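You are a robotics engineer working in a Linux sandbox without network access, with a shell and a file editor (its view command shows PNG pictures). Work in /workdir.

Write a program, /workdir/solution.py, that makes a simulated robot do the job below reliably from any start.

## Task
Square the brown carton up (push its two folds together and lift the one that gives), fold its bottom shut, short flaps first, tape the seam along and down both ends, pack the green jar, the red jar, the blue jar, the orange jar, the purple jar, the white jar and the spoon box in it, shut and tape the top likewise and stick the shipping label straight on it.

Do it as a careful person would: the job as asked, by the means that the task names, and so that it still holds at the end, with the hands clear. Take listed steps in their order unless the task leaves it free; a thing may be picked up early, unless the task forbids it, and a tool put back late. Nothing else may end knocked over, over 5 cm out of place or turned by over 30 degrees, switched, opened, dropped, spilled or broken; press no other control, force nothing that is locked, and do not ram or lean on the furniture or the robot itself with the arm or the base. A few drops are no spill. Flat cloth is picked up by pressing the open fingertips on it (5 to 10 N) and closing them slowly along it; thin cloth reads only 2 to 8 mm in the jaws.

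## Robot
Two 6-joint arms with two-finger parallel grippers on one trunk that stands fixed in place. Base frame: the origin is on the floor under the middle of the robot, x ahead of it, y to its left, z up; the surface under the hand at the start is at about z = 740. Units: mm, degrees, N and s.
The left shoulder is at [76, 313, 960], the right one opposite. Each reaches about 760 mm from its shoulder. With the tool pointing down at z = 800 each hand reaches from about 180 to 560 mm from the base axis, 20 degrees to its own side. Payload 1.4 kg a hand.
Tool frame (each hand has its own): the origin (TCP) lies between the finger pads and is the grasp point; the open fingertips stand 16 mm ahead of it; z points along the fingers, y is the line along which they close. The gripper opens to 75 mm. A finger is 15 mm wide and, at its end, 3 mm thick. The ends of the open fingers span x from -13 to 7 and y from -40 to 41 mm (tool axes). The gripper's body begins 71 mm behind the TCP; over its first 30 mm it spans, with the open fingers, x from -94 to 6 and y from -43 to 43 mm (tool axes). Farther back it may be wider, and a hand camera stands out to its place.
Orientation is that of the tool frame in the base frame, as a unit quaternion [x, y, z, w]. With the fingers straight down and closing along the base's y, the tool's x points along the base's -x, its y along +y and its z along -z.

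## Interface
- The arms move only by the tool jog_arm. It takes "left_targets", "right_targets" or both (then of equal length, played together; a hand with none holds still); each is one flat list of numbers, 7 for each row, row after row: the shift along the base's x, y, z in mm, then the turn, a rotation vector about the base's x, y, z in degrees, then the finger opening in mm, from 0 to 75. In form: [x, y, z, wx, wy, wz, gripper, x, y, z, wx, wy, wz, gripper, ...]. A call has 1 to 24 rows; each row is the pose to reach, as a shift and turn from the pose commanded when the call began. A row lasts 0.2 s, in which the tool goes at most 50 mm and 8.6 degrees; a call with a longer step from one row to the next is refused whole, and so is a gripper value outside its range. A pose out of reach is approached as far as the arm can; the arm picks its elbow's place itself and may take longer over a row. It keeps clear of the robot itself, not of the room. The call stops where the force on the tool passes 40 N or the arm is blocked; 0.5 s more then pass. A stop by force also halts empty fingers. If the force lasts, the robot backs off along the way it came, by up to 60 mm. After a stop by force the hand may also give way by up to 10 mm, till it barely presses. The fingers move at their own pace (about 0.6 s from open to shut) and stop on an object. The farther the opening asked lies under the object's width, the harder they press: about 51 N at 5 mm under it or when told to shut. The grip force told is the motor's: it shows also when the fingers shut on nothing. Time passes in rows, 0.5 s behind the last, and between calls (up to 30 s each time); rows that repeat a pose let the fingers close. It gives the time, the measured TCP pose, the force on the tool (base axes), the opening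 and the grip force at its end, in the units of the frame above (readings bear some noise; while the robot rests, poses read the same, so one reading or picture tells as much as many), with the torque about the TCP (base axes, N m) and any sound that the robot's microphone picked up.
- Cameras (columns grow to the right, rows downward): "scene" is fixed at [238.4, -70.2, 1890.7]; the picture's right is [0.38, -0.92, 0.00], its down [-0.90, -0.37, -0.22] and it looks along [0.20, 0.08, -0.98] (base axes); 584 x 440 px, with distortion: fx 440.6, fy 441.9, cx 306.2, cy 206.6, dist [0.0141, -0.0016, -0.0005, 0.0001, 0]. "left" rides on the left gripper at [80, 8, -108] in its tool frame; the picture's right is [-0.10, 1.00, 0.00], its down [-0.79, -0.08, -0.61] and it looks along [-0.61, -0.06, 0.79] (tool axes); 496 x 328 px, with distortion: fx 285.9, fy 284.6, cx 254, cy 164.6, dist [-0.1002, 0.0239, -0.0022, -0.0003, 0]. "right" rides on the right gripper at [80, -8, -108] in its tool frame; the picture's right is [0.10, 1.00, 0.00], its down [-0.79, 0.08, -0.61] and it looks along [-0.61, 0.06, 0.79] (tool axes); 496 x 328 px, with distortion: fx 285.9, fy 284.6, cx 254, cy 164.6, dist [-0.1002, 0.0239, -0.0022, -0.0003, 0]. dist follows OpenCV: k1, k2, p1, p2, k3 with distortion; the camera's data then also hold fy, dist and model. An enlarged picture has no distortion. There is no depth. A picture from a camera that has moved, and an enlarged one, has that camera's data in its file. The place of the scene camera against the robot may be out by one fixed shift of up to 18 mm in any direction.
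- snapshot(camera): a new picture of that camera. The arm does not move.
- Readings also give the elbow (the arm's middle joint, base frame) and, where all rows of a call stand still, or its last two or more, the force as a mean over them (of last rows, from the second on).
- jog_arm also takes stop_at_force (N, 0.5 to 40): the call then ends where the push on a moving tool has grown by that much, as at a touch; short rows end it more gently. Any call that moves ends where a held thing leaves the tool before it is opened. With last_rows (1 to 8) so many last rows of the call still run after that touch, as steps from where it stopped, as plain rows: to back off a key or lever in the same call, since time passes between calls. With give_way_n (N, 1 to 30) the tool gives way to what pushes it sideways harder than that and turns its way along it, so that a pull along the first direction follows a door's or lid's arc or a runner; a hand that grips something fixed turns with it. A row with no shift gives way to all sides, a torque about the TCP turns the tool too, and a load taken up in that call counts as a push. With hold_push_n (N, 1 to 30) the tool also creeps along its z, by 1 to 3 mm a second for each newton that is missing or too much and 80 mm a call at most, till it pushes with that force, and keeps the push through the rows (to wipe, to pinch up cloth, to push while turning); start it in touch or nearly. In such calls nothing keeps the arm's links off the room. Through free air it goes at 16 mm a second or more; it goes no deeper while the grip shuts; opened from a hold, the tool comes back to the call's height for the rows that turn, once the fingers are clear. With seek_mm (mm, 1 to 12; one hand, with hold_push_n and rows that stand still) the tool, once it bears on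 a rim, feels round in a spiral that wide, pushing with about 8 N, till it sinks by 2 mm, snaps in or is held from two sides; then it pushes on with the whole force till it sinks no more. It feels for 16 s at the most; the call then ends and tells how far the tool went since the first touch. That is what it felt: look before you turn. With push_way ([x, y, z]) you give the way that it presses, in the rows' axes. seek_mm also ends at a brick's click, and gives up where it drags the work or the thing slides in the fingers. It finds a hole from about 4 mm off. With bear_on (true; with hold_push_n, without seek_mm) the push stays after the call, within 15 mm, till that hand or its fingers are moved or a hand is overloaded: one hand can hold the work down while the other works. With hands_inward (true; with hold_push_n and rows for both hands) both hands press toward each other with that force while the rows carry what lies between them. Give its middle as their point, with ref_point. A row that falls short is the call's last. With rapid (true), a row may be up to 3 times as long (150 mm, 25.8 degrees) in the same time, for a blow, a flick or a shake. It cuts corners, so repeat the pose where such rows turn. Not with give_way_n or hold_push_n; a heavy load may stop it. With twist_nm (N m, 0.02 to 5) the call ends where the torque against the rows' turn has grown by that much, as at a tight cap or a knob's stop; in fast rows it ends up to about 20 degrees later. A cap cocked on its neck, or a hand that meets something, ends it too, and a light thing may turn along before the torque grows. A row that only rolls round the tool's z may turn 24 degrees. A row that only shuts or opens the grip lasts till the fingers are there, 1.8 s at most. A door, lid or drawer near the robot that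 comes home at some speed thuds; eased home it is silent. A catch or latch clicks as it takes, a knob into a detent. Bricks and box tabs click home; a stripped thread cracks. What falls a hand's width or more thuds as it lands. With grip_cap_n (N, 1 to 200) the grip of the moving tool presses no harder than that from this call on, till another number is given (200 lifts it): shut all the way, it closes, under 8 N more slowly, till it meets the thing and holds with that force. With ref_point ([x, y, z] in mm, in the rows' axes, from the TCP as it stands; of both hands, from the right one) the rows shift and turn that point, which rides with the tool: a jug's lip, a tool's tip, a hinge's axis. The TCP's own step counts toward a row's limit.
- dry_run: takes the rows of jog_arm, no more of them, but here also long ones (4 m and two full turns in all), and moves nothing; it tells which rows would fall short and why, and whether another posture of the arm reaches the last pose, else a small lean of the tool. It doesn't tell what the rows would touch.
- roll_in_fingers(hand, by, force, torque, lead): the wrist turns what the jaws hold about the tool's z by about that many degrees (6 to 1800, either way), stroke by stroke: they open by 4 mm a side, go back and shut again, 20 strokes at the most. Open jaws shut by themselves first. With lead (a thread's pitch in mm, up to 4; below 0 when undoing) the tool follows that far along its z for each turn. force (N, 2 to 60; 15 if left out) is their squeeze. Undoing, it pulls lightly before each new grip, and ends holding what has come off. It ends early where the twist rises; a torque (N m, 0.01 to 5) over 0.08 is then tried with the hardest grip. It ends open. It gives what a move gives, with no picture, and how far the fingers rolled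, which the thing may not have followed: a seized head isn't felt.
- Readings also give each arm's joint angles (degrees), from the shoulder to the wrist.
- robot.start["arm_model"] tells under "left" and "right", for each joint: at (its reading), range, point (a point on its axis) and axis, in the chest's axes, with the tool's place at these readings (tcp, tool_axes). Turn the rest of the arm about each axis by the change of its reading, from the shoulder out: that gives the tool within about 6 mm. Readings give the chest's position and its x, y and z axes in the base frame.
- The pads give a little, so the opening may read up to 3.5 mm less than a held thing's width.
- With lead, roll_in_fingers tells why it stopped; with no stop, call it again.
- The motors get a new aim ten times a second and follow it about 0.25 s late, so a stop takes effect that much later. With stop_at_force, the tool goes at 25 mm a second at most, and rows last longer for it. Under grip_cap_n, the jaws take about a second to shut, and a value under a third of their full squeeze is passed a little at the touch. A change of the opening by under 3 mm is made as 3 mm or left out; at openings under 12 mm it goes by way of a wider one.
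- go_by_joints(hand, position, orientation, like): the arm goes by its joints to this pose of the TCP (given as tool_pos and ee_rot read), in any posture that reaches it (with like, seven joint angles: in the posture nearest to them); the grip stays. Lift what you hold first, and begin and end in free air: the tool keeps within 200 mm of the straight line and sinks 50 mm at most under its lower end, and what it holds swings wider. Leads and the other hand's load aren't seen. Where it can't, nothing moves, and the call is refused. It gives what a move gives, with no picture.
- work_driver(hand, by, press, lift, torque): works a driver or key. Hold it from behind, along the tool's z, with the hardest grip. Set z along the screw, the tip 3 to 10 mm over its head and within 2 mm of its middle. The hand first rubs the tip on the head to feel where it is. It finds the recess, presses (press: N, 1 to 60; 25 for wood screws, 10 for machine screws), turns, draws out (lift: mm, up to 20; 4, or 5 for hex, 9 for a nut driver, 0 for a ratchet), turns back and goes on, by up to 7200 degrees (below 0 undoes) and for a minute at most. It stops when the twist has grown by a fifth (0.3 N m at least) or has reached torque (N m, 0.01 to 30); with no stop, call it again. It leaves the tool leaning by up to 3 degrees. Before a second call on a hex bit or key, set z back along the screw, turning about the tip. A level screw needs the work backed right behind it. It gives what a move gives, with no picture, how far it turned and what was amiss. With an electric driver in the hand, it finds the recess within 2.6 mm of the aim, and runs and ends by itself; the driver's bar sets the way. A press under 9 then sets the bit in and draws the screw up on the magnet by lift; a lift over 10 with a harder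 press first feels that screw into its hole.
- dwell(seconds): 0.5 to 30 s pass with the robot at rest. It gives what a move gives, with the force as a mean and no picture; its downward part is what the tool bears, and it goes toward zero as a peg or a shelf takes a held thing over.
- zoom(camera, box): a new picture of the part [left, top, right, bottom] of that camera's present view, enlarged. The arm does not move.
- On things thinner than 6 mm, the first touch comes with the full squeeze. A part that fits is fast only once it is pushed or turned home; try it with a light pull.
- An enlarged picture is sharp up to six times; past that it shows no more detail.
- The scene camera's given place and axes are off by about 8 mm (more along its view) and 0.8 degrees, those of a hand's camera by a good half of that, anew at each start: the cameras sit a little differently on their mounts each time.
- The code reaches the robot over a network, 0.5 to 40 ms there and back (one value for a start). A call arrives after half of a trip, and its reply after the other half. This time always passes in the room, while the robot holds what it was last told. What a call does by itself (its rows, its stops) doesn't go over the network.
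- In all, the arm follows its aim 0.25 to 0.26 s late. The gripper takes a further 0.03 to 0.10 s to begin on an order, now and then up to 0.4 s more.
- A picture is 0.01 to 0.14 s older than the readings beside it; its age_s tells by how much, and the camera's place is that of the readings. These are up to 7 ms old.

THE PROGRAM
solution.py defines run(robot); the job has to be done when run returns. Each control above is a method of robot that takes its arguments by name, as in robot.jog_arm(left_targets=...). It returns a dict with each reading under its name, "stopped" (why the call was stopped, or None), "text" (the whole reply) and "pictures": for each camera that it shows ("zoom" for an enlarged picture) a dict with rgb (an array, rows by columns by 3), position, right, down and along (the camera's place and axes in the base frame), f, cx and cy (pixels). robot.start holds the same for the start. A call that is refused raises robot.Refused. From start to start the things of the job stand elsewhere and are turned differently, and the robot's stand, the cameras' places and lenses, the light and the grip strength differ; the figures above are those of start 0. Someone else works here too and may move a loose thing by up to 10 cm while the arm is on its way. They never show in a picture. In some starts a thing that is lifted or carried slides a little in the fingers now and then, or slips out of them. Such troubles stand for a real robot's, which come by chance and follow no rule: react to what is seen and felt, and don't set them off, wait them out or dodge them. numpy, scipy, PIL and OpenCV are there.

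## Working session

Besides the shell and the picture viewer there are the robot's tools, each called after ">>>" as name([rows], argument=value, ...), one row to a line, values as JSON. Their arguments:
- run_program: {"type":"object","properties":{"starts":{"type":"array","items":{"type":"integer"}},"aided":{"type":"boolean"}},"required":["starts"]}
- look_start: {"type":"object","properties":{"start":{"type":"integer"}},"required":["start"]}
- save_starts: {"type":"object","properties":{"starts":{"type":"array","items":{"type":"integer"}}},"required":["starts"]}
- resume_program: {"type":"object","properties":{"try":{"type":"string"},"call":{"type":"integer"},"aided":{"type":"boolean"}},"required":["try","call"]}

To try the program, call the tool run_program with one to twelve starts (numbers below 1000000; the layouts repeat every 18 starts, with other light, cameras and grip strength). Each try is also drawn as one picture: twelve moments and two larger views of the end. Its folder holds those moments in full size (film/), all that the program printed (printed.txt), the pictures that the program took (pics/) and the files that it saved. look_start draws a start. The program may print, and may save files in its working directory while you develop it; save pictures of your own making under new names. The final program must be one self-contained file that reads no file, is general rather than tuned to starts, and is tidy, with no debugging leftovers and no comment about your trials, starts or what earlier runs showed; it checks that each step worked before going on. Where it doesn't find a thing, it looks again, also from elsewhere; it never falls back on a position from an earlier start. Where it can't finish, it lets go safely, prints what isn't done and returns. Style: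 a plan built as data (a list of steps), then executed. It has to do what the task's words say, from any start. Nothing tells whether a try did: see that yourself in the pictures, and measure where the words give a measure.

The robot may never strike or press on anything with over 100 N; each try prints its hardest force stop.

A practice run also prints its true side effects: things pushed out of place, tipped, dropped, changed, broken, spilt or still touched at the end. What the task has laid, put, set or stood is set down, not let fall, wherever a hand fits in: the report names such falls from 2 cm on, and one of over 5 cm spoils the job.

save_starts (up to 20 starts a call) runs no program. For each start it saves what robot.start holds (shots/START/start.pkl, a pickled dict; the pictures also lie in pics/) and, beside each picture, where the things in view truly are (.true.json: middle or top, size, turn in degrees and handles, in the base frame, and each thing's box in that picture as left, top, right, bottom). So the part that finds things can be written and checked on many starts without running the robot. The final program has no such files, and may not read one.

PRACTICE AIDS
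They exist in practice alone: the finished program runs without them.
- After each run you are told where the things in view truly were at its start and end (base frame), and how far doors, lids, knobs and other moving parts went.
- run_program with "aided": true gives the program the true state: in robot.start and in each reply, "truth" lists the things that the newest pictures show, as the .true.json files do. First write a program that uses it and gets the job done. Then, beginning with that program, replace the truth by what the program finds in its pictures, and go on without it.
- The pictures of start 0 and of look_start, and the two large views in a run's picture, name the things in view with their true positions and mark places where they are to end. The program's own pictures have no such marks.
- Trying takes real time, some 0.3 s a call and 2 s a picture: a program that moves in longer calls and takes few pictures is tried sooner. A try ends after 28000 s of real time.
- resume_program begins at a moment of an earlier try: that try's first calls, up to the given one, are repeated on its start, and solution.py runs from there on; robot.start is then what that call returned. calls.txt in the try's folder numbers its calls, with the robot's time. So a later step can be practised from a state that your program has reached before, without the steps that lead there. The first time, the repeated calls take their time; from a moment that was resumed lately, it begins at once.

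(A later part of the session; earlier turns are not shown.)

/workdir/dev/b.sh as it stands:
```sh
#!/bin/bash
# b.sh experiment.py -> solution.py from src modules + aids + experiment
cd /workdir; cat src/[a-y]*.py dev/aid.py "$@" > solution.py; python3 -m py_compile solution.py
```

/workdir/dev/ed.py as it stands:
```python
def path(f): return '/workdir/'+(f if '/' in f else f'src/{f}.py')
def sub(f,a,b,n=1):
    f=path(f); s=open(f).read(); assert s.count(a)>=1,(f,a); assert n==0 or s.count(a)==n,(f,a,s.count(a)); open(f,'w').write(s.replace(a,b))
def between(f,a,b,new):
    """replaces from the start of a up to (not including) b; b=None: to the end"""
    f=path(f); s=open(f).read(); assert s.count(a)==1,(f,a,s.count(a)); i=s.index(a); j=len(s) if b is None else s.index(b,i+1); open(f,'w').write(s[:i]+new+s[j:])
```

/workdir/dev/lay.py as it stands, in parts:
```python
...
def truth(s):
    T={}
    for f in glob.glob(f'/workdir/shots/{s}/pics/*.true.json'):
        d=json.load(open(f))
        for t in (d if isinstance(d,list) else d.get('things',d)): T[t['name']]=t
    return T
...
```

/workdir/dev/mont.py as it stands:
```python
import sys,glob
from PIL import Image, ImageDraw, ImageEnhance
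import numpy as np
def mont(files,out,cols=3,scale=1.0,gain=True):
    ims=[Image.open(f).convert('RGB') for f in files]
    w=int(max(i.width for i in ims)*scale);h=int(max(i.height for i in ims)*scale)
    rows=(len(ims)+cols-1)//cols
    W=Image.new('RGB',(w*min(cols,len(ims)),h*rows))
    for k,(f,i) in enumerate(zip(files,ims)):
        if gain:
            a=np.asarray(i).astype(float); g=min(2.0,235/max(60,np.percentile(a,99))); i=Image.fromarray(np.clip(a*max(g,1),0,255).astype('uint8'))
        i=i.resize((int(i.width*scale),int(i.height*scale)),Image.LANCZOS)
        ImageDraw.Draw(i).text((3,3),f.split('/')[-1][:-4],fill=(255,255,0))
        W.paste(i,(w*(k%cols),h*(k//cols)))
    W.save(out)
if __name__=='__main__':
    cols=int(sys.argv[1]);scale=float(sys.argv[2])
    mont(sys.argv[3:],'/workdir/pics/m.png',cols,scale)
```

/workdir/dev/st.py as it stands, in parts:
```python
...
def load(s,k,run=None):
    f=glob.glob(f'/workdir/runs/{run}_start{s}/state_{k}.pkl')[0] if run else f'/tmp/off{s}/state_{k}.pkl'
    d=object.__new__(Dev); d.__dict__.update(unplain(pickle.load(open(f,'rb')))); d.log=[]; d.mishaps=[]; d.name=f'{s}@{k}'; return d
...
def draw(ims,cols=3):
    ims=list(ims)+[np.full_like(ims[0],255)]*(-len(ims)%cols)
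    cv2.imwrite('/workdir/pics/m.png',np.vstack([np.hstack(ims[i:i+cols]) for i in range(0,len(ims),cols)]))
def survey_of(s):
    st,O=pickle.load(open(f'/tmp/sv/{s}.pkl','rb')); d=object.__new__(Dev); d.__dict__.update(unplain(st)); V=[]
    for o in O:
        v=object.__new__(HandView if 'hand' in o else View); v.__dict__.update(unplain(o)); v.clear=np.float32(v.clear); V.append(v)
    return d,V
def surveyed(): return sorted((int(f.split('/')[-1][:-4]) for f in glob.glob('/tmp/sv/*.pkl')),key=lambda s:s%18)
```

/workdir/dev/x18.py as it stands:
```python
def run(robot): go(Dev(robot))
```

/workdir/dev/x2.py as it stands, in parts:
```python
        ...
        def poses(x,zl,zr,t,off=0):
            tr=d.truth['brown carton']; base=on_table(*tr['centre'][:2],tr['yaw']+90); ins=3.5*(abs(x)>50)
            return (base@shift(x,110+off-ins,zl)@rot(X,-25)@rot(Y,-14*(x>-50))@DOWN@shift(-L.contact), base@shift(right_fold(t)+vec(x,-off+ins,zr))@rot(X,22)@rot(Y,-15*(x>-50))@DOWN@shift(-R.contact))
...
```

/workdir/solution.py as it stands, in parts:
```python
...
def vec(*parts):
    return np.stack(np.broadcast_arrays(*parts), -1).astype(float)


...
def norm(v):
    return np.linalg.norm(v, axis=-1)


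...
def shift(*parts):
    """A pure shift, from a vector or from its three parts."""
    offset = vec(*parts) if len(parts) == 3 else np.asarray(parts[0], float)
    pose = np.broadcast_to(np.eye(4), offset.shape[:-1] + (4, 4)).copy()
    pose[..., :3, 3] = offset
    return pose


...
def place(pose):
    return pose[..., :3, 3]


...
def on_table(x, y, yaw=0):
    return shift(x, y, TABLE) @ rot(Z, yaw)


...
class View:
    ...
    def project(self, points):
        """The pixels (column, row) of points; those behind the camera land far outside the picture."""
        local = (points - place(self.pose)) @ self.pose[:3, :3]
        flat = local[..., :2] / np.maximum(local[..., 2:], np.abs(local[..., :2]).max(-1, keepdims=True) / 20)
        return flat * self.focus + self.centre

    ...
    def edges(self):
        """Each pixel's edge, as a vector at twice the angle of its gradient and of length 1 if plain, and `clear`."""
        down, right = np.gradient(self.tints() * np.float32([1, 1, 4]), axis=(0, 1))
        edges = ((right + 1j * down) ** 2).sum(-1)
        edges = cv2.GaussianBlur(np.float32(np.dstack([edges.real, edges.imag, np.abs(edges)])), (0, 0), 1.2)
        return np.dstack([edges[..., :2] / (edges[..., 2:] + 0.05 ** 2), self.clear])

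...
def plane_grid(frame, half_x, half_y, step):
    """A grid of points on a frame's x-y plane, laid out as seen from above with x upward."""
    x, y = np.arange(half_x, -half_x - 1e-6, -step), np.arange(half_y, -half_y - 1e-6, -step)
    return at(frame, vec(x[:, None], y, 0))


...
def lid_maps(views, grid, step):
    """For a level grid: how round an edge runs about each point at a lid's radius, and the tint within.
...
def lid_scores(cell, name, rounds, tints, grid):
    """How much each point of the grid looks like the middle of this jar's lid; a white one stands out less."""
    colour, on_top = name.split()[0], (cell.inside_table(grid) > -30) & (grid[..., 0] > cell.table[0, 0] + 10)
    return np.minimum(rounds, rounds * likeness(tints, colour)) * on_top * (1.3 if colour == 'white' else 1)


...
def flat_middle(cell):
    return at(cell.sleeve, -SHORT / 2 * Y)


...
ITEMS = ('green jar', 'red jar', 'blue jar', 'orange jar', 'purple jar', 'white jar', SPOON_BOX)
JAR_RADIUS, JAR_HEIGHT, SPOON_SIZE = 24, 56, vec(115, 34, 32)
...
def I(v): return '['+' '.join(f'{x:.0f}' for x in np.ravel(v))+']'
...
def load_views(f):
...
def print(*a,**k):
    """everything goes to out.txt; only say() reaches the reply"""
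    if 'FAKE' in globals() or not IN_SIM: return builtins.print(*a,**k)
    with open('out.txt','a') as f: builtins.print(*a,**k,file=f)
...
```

```bash
cd /workdir; cat src/e_sight.py; ls runs/070_start85/pics | grep -c .; ls runs/070_start85/pics | sed -n '60,120p' | tr '\n' ' '
```

```text
# ---------------------------------------------------------------------------------------------
# Seeing with the hand cameras
# ---------------------------------------------------------------------------------------------

GRIPPER_PLATE = np.hstack(choices(x=(-94, 7), y=(-70, 70), z=(-67, -80)))


def camera_pose(picture):
    pose = shift(picture['position'])
    pose[:3, :3] = Rotation.from_matrix(np.transpose([picture[axis] for axis in ('right', 'down', 'along')])).as_matrix()
    return pose


def corners(solid):
    """Points (..., n, 3) whose hull is the solid."""
    around = np.arange(11, 360, 22.5 if solid.rounding else 90).repeat(2)
    outward = vec(cos(around), sin(around), np.resize([1, -1], len(around)))
    rounding = solid.rounding * (X + Y)
    return at(solid.pose[..., None, :, :], np.sign(outward) * (solid.half - rounding) + outward * rounding)


def paint(canvas, pixels, ink):
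    cv2.fillConvexPoly(canvas, cv2.convexHull(np.int32(pixels * 16)), ink, shift=4)


def grown(mask, radius):
    return cv2.dilate(mask, cv2.getStructuringElement(cv2.MORPH_ELLIPSE, (2 * radius + 1,) * 2))


class View:
    """One picture, freed of distortion, and where it was taken from. `clear` is 0 where the robot is in the way."""

    def __init__(self, picture):
        self.pose = self.reading = camera_pose(picture)
        self.focus, self.centre = vec(picture['f'], picture['fy']), vec(picture['cx'], picture['cy'])
        lens = np.vstack([np.c_[np.diag(self.focus), self.centre], Z])
        rgb = np.asarray(picture['rgb'], 'uint8')
        pixels, _ = cv2.initUndistortRectifyMap(lens, np.array(picture['dist'], float), None, lens,
                                                rgb.shape[1::-1], cv2.CV_32FC2)
        self.rgb = cv2.remap(rgb, pixels, None, cv2.INTER_CUBIC, borderMode=cv2.BORDER_REPLICATE)
        self.clear = np.ones(rgb.shape[:2], 'float32')

    def hide(self, hulls, margin):
        self.clear = self.clear * (1 - grown(self.covered(hulls), margin))

    def hide_balls(self, balls, margin):
        balls = balls[at(inv(self.pose), balls[:, :3])[:, 2] > 40]
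        self.hide(corners(Solid(shift(balls[:, :3]), balls[:, None, 3:] + 6)), margin)

    def project(self, points):
        """The pixels (column, row) of points; those behind the camera land far outside the picture."""
        local = (points - place(self.pose)) @ self.pose[:3, :3]
        flat = local[..., :2] / np.maximum(local[..., 2:], np.abs(local[..., :2]).max(-1, keepdims=True) / 20)
        return flat * self.focus + self.centre

    def sample(self, image, points):
        """The values of an image of this view at a grid (rows, columns, 3) of points; 0 out of sight."""
        return cv2.remap(image, self.project(points).astype('float32'), None, cv2.INTER_LINEAR)

    def covered(self, hulls):
        """1 where the picture shows the hull of any of these sets of points."""
        mask = np.zeros(self.rgb.shape[:2], 'uint8')
        for points in hulls:
            if (at(inv(self.pose), points)[:, 2] > 0).any():
                paint(mask, self.project(points), 1)
        return mask

    def tints(self):
        """Each pixel's tint: the logarithms of red to green, green to blue and brightness, less the table's."""
        red, green, blue = np.log(cv2.GaussianBlur(np.float32(self.rgb), (0, 0), 0.7) + 4).transpose(2, 0, 1)
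        tints = np.dstack([red - green, green - blue, (red + green + blue) / 12])
        clear = self.clear[::4, ::4]
        pixels, table = tints[::4, ::4][clear == clear.max()], np.zeros(3)
        for reach in (0.14, 0.1, 0.1):
            apart = norm(pixels[:, :2] - table[:2])
            grey = pixels[apart <= max(reach, apart.min())]
            table = np.median(grey[grey[:, 2] >= np.percentile(grey[:, 2], 85) - 0.12], 0)
        return np.float32(tints - table)

    def edges(self):
        """Each pixel's edge, as a vector at twice the angle of its gradient and of length 1 if plain, and `clear`."""
        down, right = np.gradient(self.tints() * np.float32([1, 1, 4]), axis=(0, 1))
        edges = ((right + 1j * down) ** 2).sum(-1)
        edges = cv2.GaussianBlur(np.float32(np.dstack([edges.real, edges.imag, np.abs(edges)])), (0, 0), 1.2)
        return np.dstack([edges[..., :2] / (edges[..., 2:] + 0.05 ** 2), self.clear])

    def trace(self, edges, lines):
        """For even rows of points (n, ..., k, 3): how well an edge runs along each, and its share of the line in pixels."""
        pixels = self.project(lines)
        step = (pixels[..., 1:2, :] - pixels[..., :1, :]) @ (1, 1j)
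        found = self.sample(edges, lines.reshape(len(lines), -1, 3)).reshape(lines.shape)
        return -(found[..., :2] @ (1, 1j) * np.exp(-2j * np.angle(step))).real, np.minimum(np.abs(step), 40) * found[..., 2]


class HandView(View):
    def __init__(self, arm, picture):
        super().__init__(picture)
        self.hand, self.joints = arm.hand, arm.joints
        finger = FINGER_EDGES * vec(1, 1.3, 1) + arm.width / 2 * Y
        self.hide((at(arm.reading, part) for part in (finger, finger * vec(1, -1, 1), GRIPPER_PLATE)), 11)
        self.pose = self.corrected(arm.errors)

    def corrected(self, errors):
        """The camera's true pose, given the errors of its arm."""
        return (true_pose(self.hand, self.joints, errors) @ inv(forward(self.hand, self.joints))
                @ self.reading @ twist(errors[..., CAMERA]))


def overview(cell):
    """A view from the fixed camera above the table."""
    view = View(cell.call('snapshot', camera='scene')['pictures']['scene'])
    view.pose = cell.scene_error @ view.reading
    for arm in cell.arms.values():
        view.hide_balls(arm.balls(arm.pose), 2)
    return view


def plane_grid(frame, half_x, half_y, step):
    """A grid of points on a frame's x-y plane, laid out as seen from above with x upward."""
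    x, y = np.arange(half_x, -half_x - 1e-6, -step), np.arange(half_y, -half_y - 1e-6, -step)
    return at(frame, vec(x[:, None], y, 0))


def camera_ways(cell, hand, targets, distances):
    """Free tool poses that show one of the targets above the fingertips, and the camera's poses there."""
    c = choices(target=range(len(targets)), distance=distances, azimuth=range(-120, 121, 20),
                slope=(30, 42, 54, 66, 78), roll=range(-90, 91, 30))
    targets = np.asarray(targets, float)[c.target.astype(int)]
    cameras = (shift(targets) @ rot(Z, c.azimuth) @ rot(Y, c.slope - 90) @ shift(0, 0, c.distance)
               @ rot(Z, 90 + c.roll) @ rot(X, 180 - 13))
    poses = cameras @ inv(cell.arms[hand].mount)
    joint, free = cell.room(hand, poses, 75)
    shoulder_loaded = flex(hand, inverse(hand, poses[:, 0]))[:, 1] > PLAY[1] + 0.05
    good = (joint > 6) & (free > 25) & shoulder_loaded
    good[good] = arms_apart(arm_balls(hand, poses[good, 0], 75), cell.arms[OTHER[hand]].balls()) > 30
    return poses[good, 0], cameras[good, 0]


def take_view(cell, hand, pose=None):
    if pose is not None:
        cell.travel(hand, pose, 75)
    cell.call('dwell', seconds=0.5)
    view = HandView(cell.arms[hand], cell.call('snapshot', camera=hand)['pictures'][hand])
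    view.hide_balls(cell.arms[OTHER[hand]].balls(), 11)
    return view


def take_views(cell, hand, poses):
    """Views from all these poses, the nearest first."""
    arm, poses, views = cell.arms[hand], list(poses), []
    while poses:
        poses.sort(key=lambda pose: -np.abs(arm.joints_for(pose) - arm.joints).max())
        views.append(take_view(cell, hand, poses.pop()))
    return views


def in_sight(arm, cameras, points):
    """How well (0 to 1) each of the points lies inside the free part of the picture from each camera pose."""
    inside = cv2.distanceTransform(np.pad(np.uint8(arm.sight.clear), 1), cv2.DIST_L2, 3)
    return arm.sight.sample(np.minimum(inside / 20, 1), at(arm.sight.pose @ inv(cameras)[:, None], points))


def scan(cell, hand, points, count):
    """Views that between them show all the points from high above."""
    poses, cameras = camera_ways(cell, hand, points[::len(points) // 20], (320, 420))
    lines = place(cameras)[:, None] - points
    worth = in_sight(cell.arms[hand], cameras, points) * unit(lines)[..., 2] ** 4 * np.minimum(1, 400 / norm(lines)) ** 2
    picks = []
    for _ in range(count):
        picks.append(np.exp(-3 * (worth + worth[picks].sum(0))).sum(-1).argmin())
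    return take_views(cell, hand, poses[picks])


def sight_room(cell, hand, eyes, target, name):
    """The room round the lines from these eyes to a target, past everything but the named thing."""
    lines = np.pad(target + (eyes - target)[:, None] * np.linspace(0.1, 0.9, 17)[:, None], ((0, 0), (0, 0), (0, 1)))
    return np.minimum(gap(lines, cell.solids('table', name)), gap_between(lines, cell.arms[OTHER[hand]].balls()) / 3)


def look(cell, hand, points, distance, name=None, unlike=()):
    """A steep view of the points, past everything but the named thing, from another side than the views `unlike`."""
    arm, target = cell.arms[hand], (points.min(0) + points.max(0)) / 2
    targets = target + vec(0, 0.25, 0.5)[:, None] * (WORK - 100 * SIDE[hand] * Y - target) * (X + Y)
    for count in (1, 3):
        poses, cameras = camera_ways(cell, hand, targets[:count], distance * vec(1, 1.15, 1.35, 1.6, 1.9))
        if len(poses) > 8:
            break
    expect(len(poses), f'the {hand} camera cannot get there')
    lines = place(cameras) - target
    costs = (2 * norm(lines) / distance - atan2(lines[:, 2], norm(lines[:, :2])) / 30
             - np.minimum(sight_room(cell, hand, place(cameras), target, name), 25) / 8
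             - 8 * in_sight(arm, cameras, points).mean(-1) + np.abs(arm.joints_for(poses) - arm.joints).max(-1) / 80)
    for view in unlike:
        costs += np.maximum(0, 3 - 5 * norm(unit(lines) - unit(place(view.pose) - target)))
    return take_view(cell, hand, poses[costs.argmin()])


724
1005_left.png 1009_left.json 1009_left.png 1013_left.json 1013_left.png 1017_left.json 1017_left.png 1021_left.json 1021_left.png 1025_left.json 1025_left.png 1029_left.json 1029_left.png 102_right.json 102_right.png 1033_left.json 1033_left.png 1037_left.json 1037_left.png 1042_left.json 1042_left.png 1046_left.json 1046_left.png 1048_scene.json 1048_scene.png 1055_right.json 1055_right.png 1058_right.json 1058_right.png 105_right.json 105_right.png 1062_right.json 1062_right.png 1065_right.json 1065_right.png 1069_left.json 1069_left.png 1072_left.json 1072_left.png 1075_left.json 1075_left.png 1078_left.json 1078_left.png 1081_left.json 1081_left.png 1084_left.json 1084_left.png 1087_left.json 1087_left.png 1090_left.json 1090_left.png 1094_left.json 1094_left.png 1098_left.json 1098_left.png 109_right.json 109_right.png 1103_left.json 1103_left.png 1107_left.json 1107_left.png 
```

```bash
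cd /workdir; cat > /tmp/t2.py <<'E'
import sys; sys.path.insert(0,'/workdir/dev'); sys.path.insert(0,'/workdir')
from st import *
import solution as S, numpy as np, glob
V=load_views('runs/070_start85/views.pkl')
for i,v in enumerate(V[:75]):
    print(i,v.n,getattr(v,'hand','scene'),I(place(v.pose)),v.cell['table'] if v.cell['table'] is None else I(v.cell['table']), I(place(v.cell['poses']['green jar'])) if 'green jar' in v.cell['poses'] else '', I(v.truth['green jar']['centre']) if 'green jar' in v.truth else '') if i>28 else 0
import pickle; print(pickle.load(open('dev/edges.pkl','rb')))
E
python3 /tmp/t2.py; cat out.txt 2>/dev/null | tail -50; rm -f out.txt
```

```text
29 96 right [367 -285 1089] None  [201 251 768]
30 98 scene [-344 1123 2032] None  [201 251 768]
31 101 right [326 -206 1136] None  [201 251 768]
32 104 right [297 -309 1169] None  [201 251 768]
33 108 right [253 -328 1216] None  [201 251 768]
34 111 right [397 -416 1246] None  [201 251 768]
35 115 left [303 400 1187] [184 -99 768 641]  [201 251 768]
36 118 left [409 491 1216] [184 -99 768 641]  [201 251 768]
37 121 left [474 371 1215] [184 -99 768 641]  [201 251 768]
38 124 left [455 151 1188] [184 -99 768 641]  [201 251 768]
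39 127 left [242 57 1214] [184 -99 768 641]  [201 251 768]
40 130 left [487 552 1143] [184 -99 768 641]  [201 251 768]
41 133 left [289 520 1214] [184 -99 768 641]  [201 251 768]
42 136 left [324 642 1214] [184 -99 768 641]  [201 251 768]
43 140 left [205 313 1067] [184 -99 768 641] [194 253 740] [201 251 768]
44 144 left [134 145 1049] [184 -99 768 641] [194 253 740] [201 251 768]
45 148 left [205 316 1069] [184 -99 768 641] [194 253 740] [201 251 768]
46 152 left [77 210 1051] [184 -99 768 641] [194 253 740] [201 251 768]
47 156 left [266 299 1119] [184 -99 768 641] [194 253 740] [201 251 768]
48 160 left [118 120 1119] [184 -99 768 641] [194 253 740] [201 251 768]
49 164 left [210 316 1050] [184 -99 768 641] [194 253 740] [201 251 768]
50 168 left [78 425 1050] [184 -99 768 641] [194 253 740] [201 251 768]
51 172 left [135 231 1070] [184 -99 768 641] [194 253 740] [201 251 768]
52 176 left [216 375 1050] [184 -99 768 641] [194 253 740] [201 251 768]
53 180 left [304 400 1187] [184 -99 768 641] [194 253 740] [201 251 768]
54 183 left [409 490 1215] [184 -99 768 641] [194 253 740] [201 251 768]
55 186 left [474 371 1216] [184 -99 768 641] [194 253 740] [201 251 768]
56 189 left [455 152 1187] [184 -99 768 641] [194 253 740] [201 251 768]
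57 192 left [243 60 1214] [184 -99 768 641] [194 253 740] [201 251 768]
58 195 left [487 550 1142] [184 -99 768 641] [194 253 740] [201 251 768]
59 198 left [288 517 1213] [184 -99 768 641] [194 253 740] [201 251 768]
60 201 left [323 640 1214] [184 -99 768 641] [194 253 740] [201 251 768]
61 205 left [205 310 1068] [184 -99 768 641] [194 249 740] [201 251 768]
62 209 left [132 142 1048] [184 -99 768 641] [194 249 740] [201 251 768]
63 213 left [205 309 1068] [184 -99 768 641] [194 249 740] [201 251 768]
64 217 left [132 141 1049] [184 -99 768 641] [194 249 740] [201 251 768]
65 221 left [267 294 1119] [184 -99 768 641] [194 249 740] [201 251 768]
66 225 left [119 118 1118] [184 -99 768 641] [194 249 740] [201 251 768]
67 229 left [213 314 1049] [184 -99 768 641] [194 249 740] [201 251 768]
68 233 left [78 419 1049] [184 -99 768 641] [194 249 740] [201 251 768]
69 237 left [136 226 1069] [184 -99 768 641] [194 249 740] [201 251 768]
70 241 left [217 370 1048] [184 -99 768 641] [194 249 740] [201 251 768]
71 250 right [327 -206 1135] [184 -99 768 641] [194 249 740] [201 251 768]
72 253 right [298 -308 1170] [184 -99 768 641] [194 249 740] [201 251 768]
73 257 right [253 -329 1215] [184 -99 768 641] [194 249 740] [201 251 768]
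74 260 right [396 -414 1247] [184 -99 768 641] [194 249 740] [201 251 768]
{0: np.float64(294.0), 1: np.float64(254.0), 2: np.float64(202.0), 3: np.float64(158.0), 4: np.float64(294.0), 5: np.float64(304.0), 6: np.float64(190.0), 7: np.float64(140.0), 8: np.float64(202.0), 9: np.float64(244.0), 10: np.float64(188.0), 11: np.float64(240.0), 12: np.float64(194.0), 13: np.float64(186.0), 14: np.float64(346.0), 15: np.float64(304.0), 16: np.float64(346.0), 17: np.float64(204.0)}
```

```bash
cd /workdir; python3 dev/mont.py 3 1 $(ls runs/070_start85/pics/{141,145,149,128}_left.png) runs/070_start85/pics/000_scene.png 2>&1 | tail -2; ls runs/070_start85/pics | grep scene | head -3
```

```text
000_scene.json
000_scene.png
1048_scene.jsonls: cannot access 'runs/070_start85/pics/145_left.png': No such file or directory
ls: cannot access 'runs/070_start85/pics/149_left.png': No such file or directory
ls: cannot access 'runs/070_start85/pics/128_left.png': No such file or directory
```

```bash
cd /workdir; cat > /tmp/t2.py <<'E'
import sys; sys.path.insert(0,'/workdir/dev'); sys.path.insert(0,'/workdir')
from st import *
import solution as S, numpy as np, glob
V=load_views('runs/070_start85/views.pkl')
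ims=[]
for i in (35,39,43,44,45,47):
    v=V[i]; im=v.rgb[...,::-1].copy(); p=v.project(vec(201,251,796)); cv2.circle(im,tuple(np.int32(p).tolist()),2,(0,0,255),-1); ims.append(im)
draw(ims)
E
python3 /tmp/t2.py
```

```text
(no output)
```

View /workdir/pics/m.png

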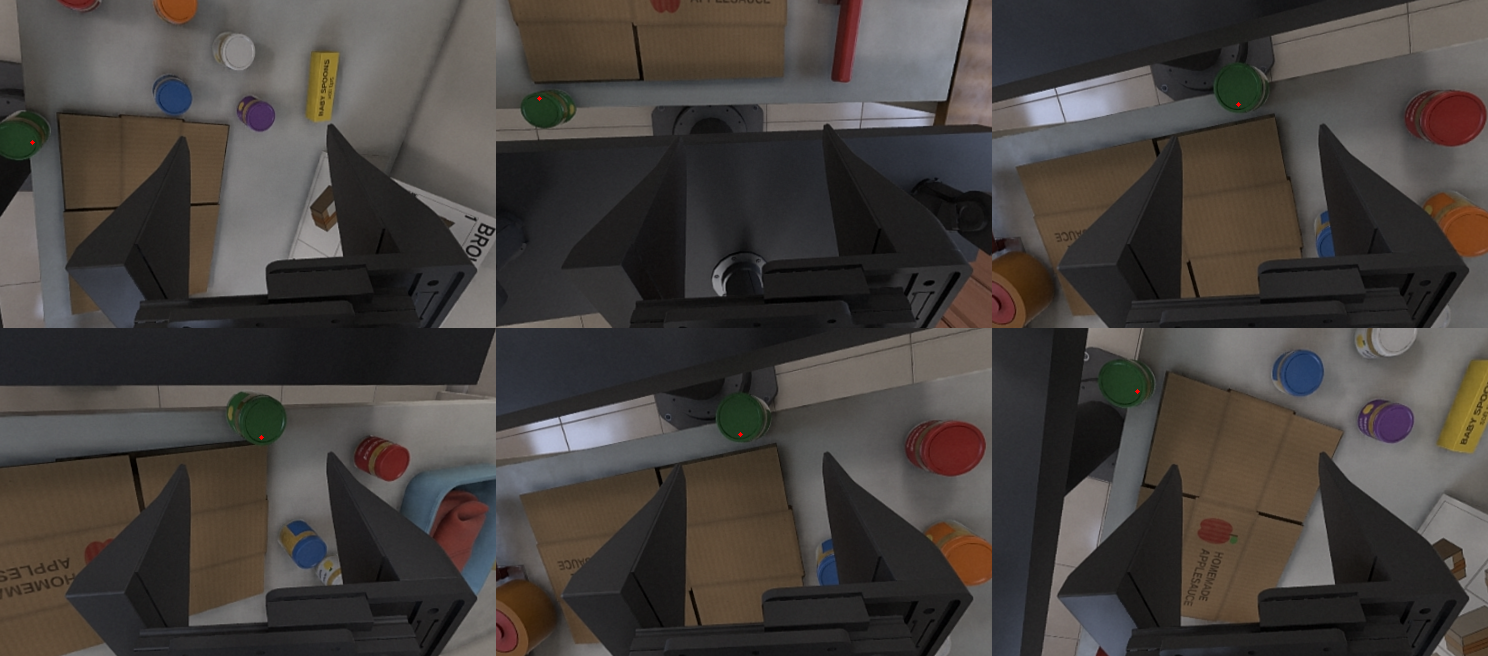

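```bash
cd /workdir; cat > /tmp/e.py <<'E'
import sys; sys.path.insert(0,'/workdir/dev')
from ed import *
sub('g_find',"(grid[..., 0] > cell.table[0, 0] + 10)","(grid[..., 0] > cell.table[0, 0] - 8)")
E
python3 /tmp/e.py; dev/b.sh dev/x18.py; cat > /tmp/t3.py <<'E'
import sys; sys.path.insert(0,'/workdir/dev'); sys.path.insert(0,'/workdir')
from st import *
import solution as S, numpy as np, glob
import builtins
for s in surveyed()[int(sys.argv[1])::2]:
    d,V=survey_of(s)
    V=[v for v in V if hasattr(v,'hand')]
    mid=flat_middle(d)
    d.table=np.array([(d.table[0,0], mid[1]-200),(place(d.board)[0]+120, mid[1]+540)])
    low, high = np.maximum(d.table[0], d.table[1] - 740), d.table[1]
    region = on_table(*(low + high) / 2)
    grid = plane_grid(region @ shift(0, 0, JAR_HEIGHT), 320, 400, 2)
    r,t=lid_maps(V,grid,2); o=f'{s} L{s%18} n{len(V)} '
    for name in ITEMS[:-1]:
        sc=lid_scores(d,name,r,t,grid); p=grid.reshape(-1,3)[sc.argmax()]
        second=(sc*(norm(grid-p)>30)).max()
        o+=f'{name[0]} {sc.max():.2f}/{second:.2f} d{norm(p[:2]-place(d.poses[name])[:2]):.0f}  '
    builtins.print(o,flush=True)
E
cd /tmp; (python3 /tmp/t3.py 0 > /tmp/a0.txt 2>&1 & python3 /tmp/t3.py 1 > /tmp/a1.txt 2>&1; wait); cat /tmp/a0.txt /tmp/a1.txt
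```

```text
36 L0 n42 g 0.91/-0.00 d0  r 0.89/0.33 d0  b 0.85/-0.00 d0  o 0.86/0.10 d0  p 0.77/-0.00 d0  w 0.87/0.32 d0  
54 L0 n42 g 0.90/-0.00 d1  r 0.89/0.44 d1  b 0.81/0.04 d1  o 0.86/0.12 d1  p 0.76/-0.00 d1  w 0.84/0.23 d1  
20 L2 n42 g 0.90/-0.00 d0  r 0.91/0.31 d0  b 0.83/0.07 d0  o 0.94/0.09 d0  p 0.87/-0.00 d0  w 0.69/0.24 d0  
39 L3 n46 g 0.89/-0.00 d0  r 0.91/0.46 d0  b 0.85/0.10 d0  o 0.83/0.05 d0  p 0.83/-0.00 d0  w 0.82/0.34 d0  
57 L3 n46 g 0.84/-0.00 d0  r 0.92/0.37 d0  b 0.85/0.10 d0  o 0.81/0.06 d0  p 0.80/-0.00 d0  w 0.83/0.46 d0  
59 L5 n42 g 0.80/0.02 d0  r 0.86/0.46 d0  b 0.86/0.03 d0  o 0.78/0.13 d0  p 0.75/-0.00 d0  w 0.77/0.29 d0  
24 L6 n42 g 0.79/-0.00 d0  r 0.63/0.36 d3  b 0.86/0.04 d0  o 0.93/0.09 d0  p 0.78/-0.00 d0  w 0.83/0.24 d0  
61 L7 n42 g 0.82/-0.00 d0  r 0.87/0.29 d0  b 0.90/0.02 d0  o 0.87/0.07 d0  p 0.77/-0.00 d0  w 0.78/0.21 d0  
62 L8 n44 g 0.83/-0.00 d0  r 0.83/0.43 d0  b 0.86/0.02 d0  o 0.79/0.09 d0  p 0.77/-0.00 d0  w 0.92/0.41 d0  
82 L10 n46 g 0.86/-0.00 d0  r 0.90/0.40 d0  b 0.88/0.03 d0  o 0.86/0.07 d0  p 0.78/-0.00 d0  w 0.86/0.85 d0  
66 L12 n44 g 0.90/-0.00 d0  r 0.91/0.40 d0  b 0.87/0.04 d0  o 0.91/0.13 d0  p 0.88/-0.00 d0  w 0.70/0.43 d0  
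87 L15 n44 g 0.84/-0.00 d0  r 0.84/0.47 d0  b 0.90/0.05 d0  o 0.82/0.07 d0  p 0.87/-0.00 d0  w 0.71/0.24 d0  
69 L15 n44 g 0.65/0.08 d0  r 0.90/0.54 d0  b 0.92/0.08 d0  o 0.88/0.12 d0  p 0.90/-0.00 d0  w 0.76/0.28 d0  
70 L16 n42 g 0.86/-0.00 d0  r 0.88/0.42 d0  b 0.70/0.05 d0  o 0.77/0.17 d0  p 0.76/-0.00 d0  w 0.78/0.37 d0  
35 L17 n46 g 0.90/-0.00 d0  r 0.90/0.48 d0  b 0.80/0.04 d0  o 0.85/0.08 d0  p 0.68/-0.00 d0  w 0.89/0.29 d0  
72 L0 n42 g 0.91/-0.00 d0  r 0.89/0.38 d0  b 0.82/0.03 d0  o 0.82/0.11 d0  p 0.78/-0.00 d0  w 0.92/0.22 d0  
73 L1 n45 g 0.81/-0.00 d0  r 0.77/0.33 d0  b 0.86/0.04 d0  o 0.89/0.16 d0  p 0.77/-0.00 d0  w 0.65/0.25 d3  
56 L2 n42 g 0.89/-0.00 d0  r 0.86/0.25 d0  b 0.72/0.02 d0  o 0.93/0.10 d0  p 0.87/-0.00 d0  w 0.69/0.21 d0  
75 L3 n46 g 0.83/-0.00 d0  r 0.89/0.43 d0  b 0.86/0.09 d0  o 0.82/0.05 d0  p 0.85/-0.00 d0  w 0.86/0.35 d0  
76 L4 n47 g 0.81/-0.00 d0  r 0.77/0.24 d0  b 0.86/-0.00 d0  o 0.73/0.13 d0  p 0.87/-0.00 d0  w 0.93/0.28 d0  
23 L5 n42 g 0.79/0.04 d0  r 0.87/0.46 d0  b 0.88/0.06 d0  o 0.81/0.16 d0  p 0.79/-0.00 d0  w 0.81/0.27 d0  
25 L7 n43 g 0.85/-0.00 d0  r 0.87/0.34 d0  b 0.87/0.01 d0  o 0.87/0.07 d0  p 0.73/-0.00 d2  w 0.70/0.25 d1  
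26 L8 n44 g 0.86/-0.00 d0  r 0.85/0.28 d0  b 0.86/0.03 d0  o 0.77/0.12 d0  p 0.79/-0.00 d0  w 0.91/0.29 d0  
81 L9 n44 g 0.91/-0.00 d0  r 0.85/0.56 d0  b 0.90/0.03 d0  o 0.83/0.15 d0  p 0.83/-0.00 d0  w 0.91/0.40 d0  
83 L11 n42 g 0.94/-0.00 d0  r 0.92/0.33 d0  b 0.89/0.03 d0  o 0.94/0.10 d0  p 0.76/-0.00 d0  w 0.73/0.48 d321  
86 L14 n44 g 0.78/-0.00 d0  r 0.85/0.29 d0  b 0.81/0.02 d2  o 0.74/0.09 d0  p 0.79/-0.00 d0  w 0.78/0.28 d0  
51 L15 n44 g 0.85/-0.00 d0  r 0.83/0.45 d0  b 0.90/0.05 d0  o 0.85/0.09 d0  p 0.87/-0.00 d0  w 0.75/0.31 d0  
88 L16 n42 g 0.85/-0.00 d1  r 0.84/0.45 d2  b 0.77/0.01 d1  o 0.81/0.17 d2  p 0.78/-0.00 d1  w 0.84/0.25 d1  
34 L16 n42 g 0.84/-0.00 d0  r 0.85/0.36 d0  b 0.79/0.04 d0  o 0.83/0.17 d0  p 0.80/-0.00 d0  w 0.68/0.28 d0  
71 L17 n44 g 0.78/-0.00 d1  r 0.85/0.38 d1  b 0.79/0.02 d1  o 0.86/0.05 d1  p 0.69/-0.00 d1  w 0.98/0.48 d1  
```

```bash
cd /workdir; grep -n "^   at \|^==" runs/070_start91/out.txt | tail -22 | cut -c1-220; cat src/o_pack.py src/l_handle.py
```

```text
1:== 0 measure the arms against the carton and the board [call 0 t=0 real 0 cpu 1 mem 105]
10:== 3 square the carton up [call 212 t=308 real 363 cpu 36 mem 268]
43:== 5 fold the bottom shut [call 300 t=468 real 525 cpu 58 mem 268]
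54:== 6 tape the bottom [call 335 t=559 real 642 cpu 74 mem 268]
87:== 7 turn it right side up [call 440 t=746 real 867 cpu 86 mem 268]
110:== 8 spread the short top flaps [call 502 t=883 real 1010 cpu 116 mem 268]
116:== 9 pack the green jar [call 519 t=925 real 1053 cpu 125 mem 268]
124:== 10 pack the red jar [call 549 t=987 real 1109 cpu 131 mem 268]
132:== 11 pack the blue jar [call 579 t=1045 real 1175 cpu 136 mem 268]
140:== 12 pack the orange jar [call 609 t=1099 real 1236 cpu 140 mem 268]
148:== 13 pack the purple jar [call 639 t=1157 real 1300 cpu 144 mem 268]
161:== 14 pack the white jar [call 688 t=1246 real 1394 cpu 149 mem 268]
174:== 15 pack the spoon box [call 737 t=1337 real 1487 cpu 154 mem 268]
179:   at play:535 < move:504 < grip:565 < pick_up:1724 < take_item:2605 < pack_item:2670 < pack:3060 < attempt:3157 [746]
186:   at expect:35 < make_room:2822 < pack:3052 < attempt:3157 [770]
190:   at expect:35 < make_room:2822 < pack:3052 < attempt:3157 [784]
194:   at expect:35 < make_room:2822 < pack:3052 < attempt:3157 [798]
198:   at expect:35 < make_room:2822 < pack:3052 < attempt:3157 [812]
202:   at expect:35 < make_room:2822 < pack:3052 < attempt:3157 [826]
206:   at expect:35 < make_room:2822 < pack:3052 < attempt:3157 [840]
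210:   at expect:35 < make_room:2822 < pack:3052 < attempt:3157 [854]
# ---------------------------------------------------------------------------------------------
# Packing. An item's frame lies in the middle of its foot.
# ---------------------------------------------------------------------------------------------

SPOON_BOX = 'spoon box'
ITEMS = ('green jar', 'red jar', 'blue jar', 'orange jar', 'purple jar', 'white jar', SPOON_BOX)
JAR_RADIUS, JAR_HEIGHT, SPOON_SIZE = 24, 56, vec(115, 34, 32)
FLOOR = -SHORT_WALL / 2
SPOON_BOX_GRIP = 25
# Where each item is lowered into the box and where it is pushed toward, x toward the left hand.
PATTERN = (((60, 10), (88, 27)), ((45, -20), (88, -27)), ((5, 15), (42, 27)), ((-5, -20), (42, -27)),
           ((-38, 15), (-7, 27)), ((-52, -20), (-7, -27)), ((-80, 0), (-67, 0)))


def item_solids(name, pose):
    if name == SPOON_BOX:
        return [block(pose, SPOON_SIZE * vec(-0.5, -0.5, 0), SPOON_SIZE * vec(0.5, 0.5, 1))]
    return [drum(pose, JAR_RADIUS, JAR_HEIGHT)]


def item_balls(name):
    if name == SPOON_BOX:
        return vec(np.linspace(-42, 42, 5), 0, 17, 17)
    return vec(0, 0, vec(24, 36), 24)


def item_width(name):
    return SPOON_SIZE[1] if name == SPOON_BOX else 2 * JAR_RADIUS


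def item_height(name):
    return SPOON_SIZE[2] if name == SPOON_BOX else JAR_HEIGHT


Hold = namedtuple('Hold', 'lean offset depth')


def item_grasp(name, hold, tilt=0):
    """The tool's pose on an item: leaning, off its middle, the pads this deep under its top."""
    return (shift(-hold.offset, 0, item_height(name) - hold.depth) @ rot(X, tilt) @ rot(Y, -hold.lean) @ DOWN
            @ shift(0, 0, 8 - TIP))


def packing_holds(name):
    if name == SPOON_BOX:
        return [Hold(lean, offset, 5) for lean in (-8, 0, 8, 16) for offset in (20, 32, 44)]
    return [Hold(lean, 0, 10) for lean in (-16, -8, 0, 8, 16, 24)]


def moving_holds(name, pose):
    if name == SPOON_BOX:
        return [Hold(lean, offset, 13) for lean in (0, 15, -15, 30, 45) for offset in (0, -35, 35)]
    if lies(pose):
        return [Hold(lean, 0, 12) for lean in (52, 58, 63, -45, 90, -90)]
    return [Hold(lean, 0, 18 - lean / 6) for lean in (0, 15, -15, 30, 42, 52, 58, 63)]


def item_spins(name):
    return range(0, 360, 180 if name == SPOON_BOX else 15)


def item_in_sight(cell, hand, name, pose, tools):
    """Whether the hand's camera has a free line to an item's top from these poses of the tool."""
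    return sight_room(cell, hand, place(tools @ cell.arms[hand].mount), at(pose, item_height(name) * Z), name) > 15


def table_options(cell, hand, name, pose, hold, taking=True):
    """Ways down to an item's place on the table, and back up. The jaws straighten a skew spoon box."""
    slack = (0, -12, 12, -25, 25) if name == SPOON_BOX and taking else (0,)
    c = choices(spin=item_spins(name), opening=(75, item_width(name) + 14), slant=(0, 0.6), skew=slack,
                tilt=slack if hold.depth > 10 else (0,))
    away = unit((place(pose) - WORK) * (X + Y))
    lifts = shift(vec(85, 45, 15, 0)[:, None] * (Z + c.slant[..., None] * away))
    offset = shift(-hold.offset, 0, 0)
    poses = lifts @ pose @ rot(Z, c.spin) @ offset @ rot(Z, c.skew) @ inv(offset) @ item_grasp(name, hold, c.tilt)
    own = gap(carried(lifts[:, :2] @ pose, item_balls(name)), cell.solids('table', name)).min(-1)
    hidden = ~item_in_sight(cell, hand, name, pose, poses[:, 0])
    cost = (75 - c.opening) / 60 * (1 + np.abs(c.skew)) + (np.abs(c.skew) + np.abs(c.tilt)) / 40 + c.slant / 4
    return cell.options(hand, poses, c.opening, np.where(own > 0, cost.ravel() + hidden / 8, np.inf), without=[name])


def reach_merit(cell, name):
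    """The merit of getting hold of an item once those before it are packed; the right hand would have to hand it on."""
    then, record = cell.supposed(ITEMS[:ITEMS.index(name)]), -np.inf
    for hand, hold in itertools.product(HANDS, moving_holds(name, cell.poses[name])):
        if record < FAIR:
            for option in table_options(then, hand, name, cell.poses[name], hold)[:1]:
                record = max(record, min(option.merit, FAIR) - (hand == 'right'))
    return record + 1


def movable(cell):
    """The goods on the table that a hand can get hold of, the nearest to the work first."""
    return [name for name in loose(cell) if any(table_options(cell, hand, name, cell.poses[name], hold)
                                                for hand in HANDS for hold in moving_holds(name, cell.poses[name]))]


def floor(box):
    """The frame in the middle of the box's floor, x toward the left hand."""
    return box @ rot(Z, 90 * sides_by_hand(box, SHORT_FLAPS)['left']) @ shift(0, 0, FLOOR)


def planned_seat(name):
    """Where an item should come to stand on the box's floor, which is a little short of where it is pushed toward."""
    x, y = PATTERN[ITEMS.index(name)][1]
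    return shift(x - 3.5, y, 0) @ rot(Z, 90)


def packed_pose(cell, name):
    return floor(cell.box) @ cell.packed.get(name, planned_seat(name))


def pack_options(cell, name, hold):
    """Ways for the left hand to lower an item into the box and slide it to its place, nudging its neighbours along."""
    c = choices(spin=item_spins(name), tilt=(0, -9, 9), back=(0, -8, 12, 25))
    (x, y), end = PATTERN[ITEMS.index(name)]
    stops = np.array([(60, 0, 175), (x, y / 2, 100), (x, y, 50), (x, y, 6), (*end, 6),
                      (*end, 2 * (name == SPOON_BOX)), (*end, 30), (end[0], 0, 90), (60, 0, 150)])
    stops = stops + vec(-c.back * np.isin(range(9), (1, 2, 3)), 0, np.abs(c.tilt) / 3)
    poses = floor(cell.box) @ shift(stops) @ rot(Z, 90 + c.spin) @ item_grasp(name, hold, c.tilt)
    packed = ITEMS[:ITEMS.index(name)]
    inside = [solid for other in packed for solid in item_solids(other, packed_pose(cell, other))]
    nudged = [solid for other in packed for solid in item_solids(other, floor(cell.box) @ shift(3.5, 0, 0) @ planned_seat(other))]
    around = cell.solids('table', name, *packed)
    fingers = carried(poses, finger_balls(item_width(name)))
    own = carried(poses @ inv(item_grasp(name, hold)), item_balls(name))
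    free = np.min([gap(carried(poses, HAND_BODY), around + inside).min(-1) + 3, gap(fingers, around).min(-1) + 5,
                   gap(fingers[:, 3], inside) + 3, gap(own[:, 2:4], around + inside).min(-1) + 1], 0)
    nudge = np.maximum(0, -np.minimum(gap(fingers[:, 5], nudged), 2 * gap(own[:, 5], nudged)))
    merits = merit(joint_room(cell.arms['left'].joints_for(poses)).min(-1), 2 * free) - nudge / 20
    merits = merits - np.ravel(np.abs(c.tilt) / 25 + np.abs(c.back) / 100)
    return [Option(merits[n], n, poses[n], 0) for n in np.argsort(-merits)[:1] if np.isfinite(merits[n])]


def last_look(cell, hand, name, hold, tool):
    """How far an item stands off its place, seen from the hand or else from above; None if it seems to be gone."""
    pose = cell.poses[name]
    if hold.lean < 35 and item_in_sight(cell, hand, name, pose, tool[None]):
        found = item_search(cell, name)([take_view(cell, hand)], pose, 12)
        print('item check', found.sure, place(found.pose - pose))  #dbg
        return place(found.pose - pose) if found.sure and norm(place(found.pose - pose)) < 8 else None
    found = item_search(cell, name)([overview(cell)], pose)
    print('item check above', found.sure, place(found.pose - pose))  #dbg
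    return None if found.sure and norm(place(found.pose - pose)) > 18 else 0 * Z


def take_item(cell, hand, name, hold, option):
    """Picks an item up. A doubt about its place is not raised again once a closer look has cleared it."""
    pose, way = cell.poses[name], option.way
    cell.travel(hand, way[0], option.opening[0])
    if norm(cell.doubted.pop(name, 0 * Z) - place(pose)) > 6:
        off = last_look(cell, hand, name, hold, way[0])
        if off is None:
            cell.doubted[name] = place(pose)
            raise Trouble(f'the {name} is no longer where it was')
        way = shift(off / 2) @ way
    pick_up(cell, hand, Load(name, way, option.opening[0], item_grasp(name, hold), item_width(name), 1.2, 0 * Z,
                             item_balls(name), SPOON_BOX_GRIP if name == SPOON_BOX else FULL_GRIP))


def bare_spots(cell, name):
    """Places of the table for an item, and their costs: it is best away from the work and near the left hand."""
    c = choices(x=range(180, 660, 25), y=range(-300, 600, 25), yaw=range(0, 180, 45 if name == SPOON_BOX else 180))
    spots = on_table(c.x, c.y, c.yaw)[:, 0]
    room = gap(carried(spots, item_balls(name)), cell.solids('table', name))
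    costs = (np.abs(norm((place(spots) - BASE['left'])[:, :2]) - 340) / 120 - np.minimum(room, 60) / 25
             + np.maximum(0, 330 - norm(place(spots) - WORK)) / 70)
    usable = (room > 20) & (cell.inside_table(place(spots)) > 36)
    return spots[usable], costs[usable] / 3


def move_item(cell, name, suits):
    """Stands an item on a bare place of the table whose pose `suits`.

    A fallen jar that points the wrong way to be stood up is only laid down the right way round.
    """
    pose, takes, plans, (spots, costs) = cell.poses[name], [], [], bare_spots(cell, name)
    for hand in HANDS:
        takes += sorted(((take.merit - abs(hold.lean) / 150, hand, hold, take) for hold in moving_holds(name, pose)
                         for take in table_options(cell, hand, name, pose, hold)[:1]), reverse=True)[:3]
    expect(takes, f'the {name} is out of reach', NoRoom)
    if all(abs(hold.lean) == 90 for _, _, hold, _ in takes):
        spots, suits = spots @ rot(Z, 120) @ shift(-JAR_HEIGHT / 2, 0, JAR_RADIUS) @ rot(Y, 90), lies
    for spot, _ in varied(spots, costs):
        score, plan = top((weakest(score, put.merit), (hand, hold, take, put)) for score, hand, hold, take in takes
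                          for put in table_options(cell, hand, name, spot, hold, taking=False)[:1])
        if plan and suits(spot):
            plans.append((score, plan))
        if len(plans) == 3 or top(plans)[0] > GOOD:
            break
    hand, hold, take, put = best(*plans)
    print('move', name, hand, hold, take.merit.round(2), put.merit.round(2), I(place(put.way[-1])))  #dbg
    take_item(cell, hand, name, hold, take)
    cell.travel(hand, put.way[0])
    put_down(cell, hand, put.way, put.opening[0], put.way[-2::-1])
    cell.go_home(hand)
    find_item(cell, name)


def packing_ways(cell, name):
    """The ways into the box for an item, each with its hold, the best first."""
    puts = [(hold, option) for hold in packing_holds(name) for option in pack_options(cell, name, hold)]
    return sorted(puts, key=lambda put: -put[1].merit)[:6]


def plan_pick(cell, name, pose, puts):
    """The best way to take an item from this pose so that it can go in by one of the ways `puts`."""
    return top((weakest(put.merit, take.merit), (hold, take, put))
               for hold, put in puts for take in table_options(cell, 'left', name, pose, hold)[:1])


def pack_item(cell, name):
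    """Puts an item in its place in the box, first setting it nearer if need be."""
    puts = packing_ways(cell, name)
    expect(puts, f'there is no room in the carton for the {name}')
    wanted = min(FAIR, puts[0][1].merit - 0.3)
    for _ in range(1 + lies(cell.poses[name])):
        if plan_pick(cell, name, cell.poses[name], puts)[0] < wanted:
            move_item(cell, name, lambda pose: plan_pick(cell, name, pose, puts)[0] > wanted)
    hold, take, put = best(plan_pick(cell, name, cell.poses[name], puts))
    print('pack', name, hold, take.merit.round(2), put.merit.round(2))  #dbg
    take_item(cell, 'left', name, hold, take)
    cell.travel('left', put.way[0])
    expect_unmoved(cell)
    put_down(cell, 'left', put.way[:6], item_width(name) + 5, put.way[6:])
    cell.go_home('left')


def shows_packed(cell, name):
    """Whether the last views show the item's colour at its place in the box."""
    colour = 'yellow' if name == SPOON_BOX else name.split()[0]
    return colour_share(cell, colour, packed_pose(cell, name) @ shift(0, 0, item_height(name)), 18, 18) > 0.3


def follow_packed(cell):
    """Notes where in the box the last views show the jars."""
    for name in set(cell.packed) - {SPOON_BOX}:
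        found = [item_search(cell, name)([view], packed_pose(cell, name), 25) for view in cell.views]
        seats = [place(inv(floor(cell.box)) @ pose) for pose, sure, *_ in found if sure]
        if seats:
            cell.packed[name] = shift(np.mean(seats, 0))




# ---------------------------------------------------------------------------------------------
# Picking things up and setting them down
# ---------------------------------------------------------------------------------------------

def holds_on(arm):
    return -6 - arm.load.width / 8 < arm.width - arm.load.width < 6


def pick_up(cell, hand, load):
    """From the start of the load's way, goes down it, grips and comes up again."""
    arm = cell.arms[hand]
    cell.move(speed=15, hold=1, **{hand: map(Aim, load.way[1:])})
    if abs(cell.grip(hand, 0, load.grip) - load.width) > 6:
        cell.grip(hand, load.opening)
        raise Trouble(f'the hand missed the {load.name}')
    arm.load = load
    cell.handled.add(load.name)
    cell.lost.discard(load.name)
    del cell.things[load.name]
    cell.move(speed=14, **{hand: map(Aim, load.way[::-1])})
    held_rep(cell, hand, 'lifted')  #dbg


def put_down(cell, hand, way, opening, way_out):
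    """From the start of a way, goes down it till the load stands, which may hang lower than it was taken."""
    arm, load = cell.arms[hand], cell.arms[hand].load
    held_rep(cell, hand, 'carried')  #dbg
    high = (place(way - way[-1])[:, 2] > 30).sum()
    cell.move(speed=18, hold=1, **{hand: map(Aim, way[1:high])})
    cell.move(speed=5, hold=1, stop_at_force=22, **{hand: map(Aim, way[high:])})
    cell.st('down', [hand])  #dbg
    expect(holds_on(arm), f'the {load.name} slipped out of the hand')
    expect(norm(place(arm.pose - way[-1])) < 20, f'something is in the way of the {load.name}')
    arm.load = NO_LOAD
    cell.grip(hand, opening)
    cell.set_thing(load.name, way[-1] @ inv(load.grasp))
    cell.move(speed=15, grip_cap_n=FULL_GRIP, **{hand: map(Aim, way_out)})


def put_back(cell, hand):
    """Sets the load down where it was taken, or, if it has been lost, notes where to look for it."""
    arm, load = cell.arms[hand], cell.arms[hand].load
    if holds_on(arm):
        cell.travel(hand, load.way[0])
        put_down(cell, hand, load.way, load.opening, load.way[-2::-1])
    else:
        taken, lost = (pose @ inv(load.grasp) for pose in (load.way[-1], arm.pose))
        cell.set_thing(load.name, moved(taken, *place(lost - taken)[:2], wrap(heading(lost) - heading(taken))))
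        cell.lost.add(load.name)
        arm.load = NO_LOAD
```

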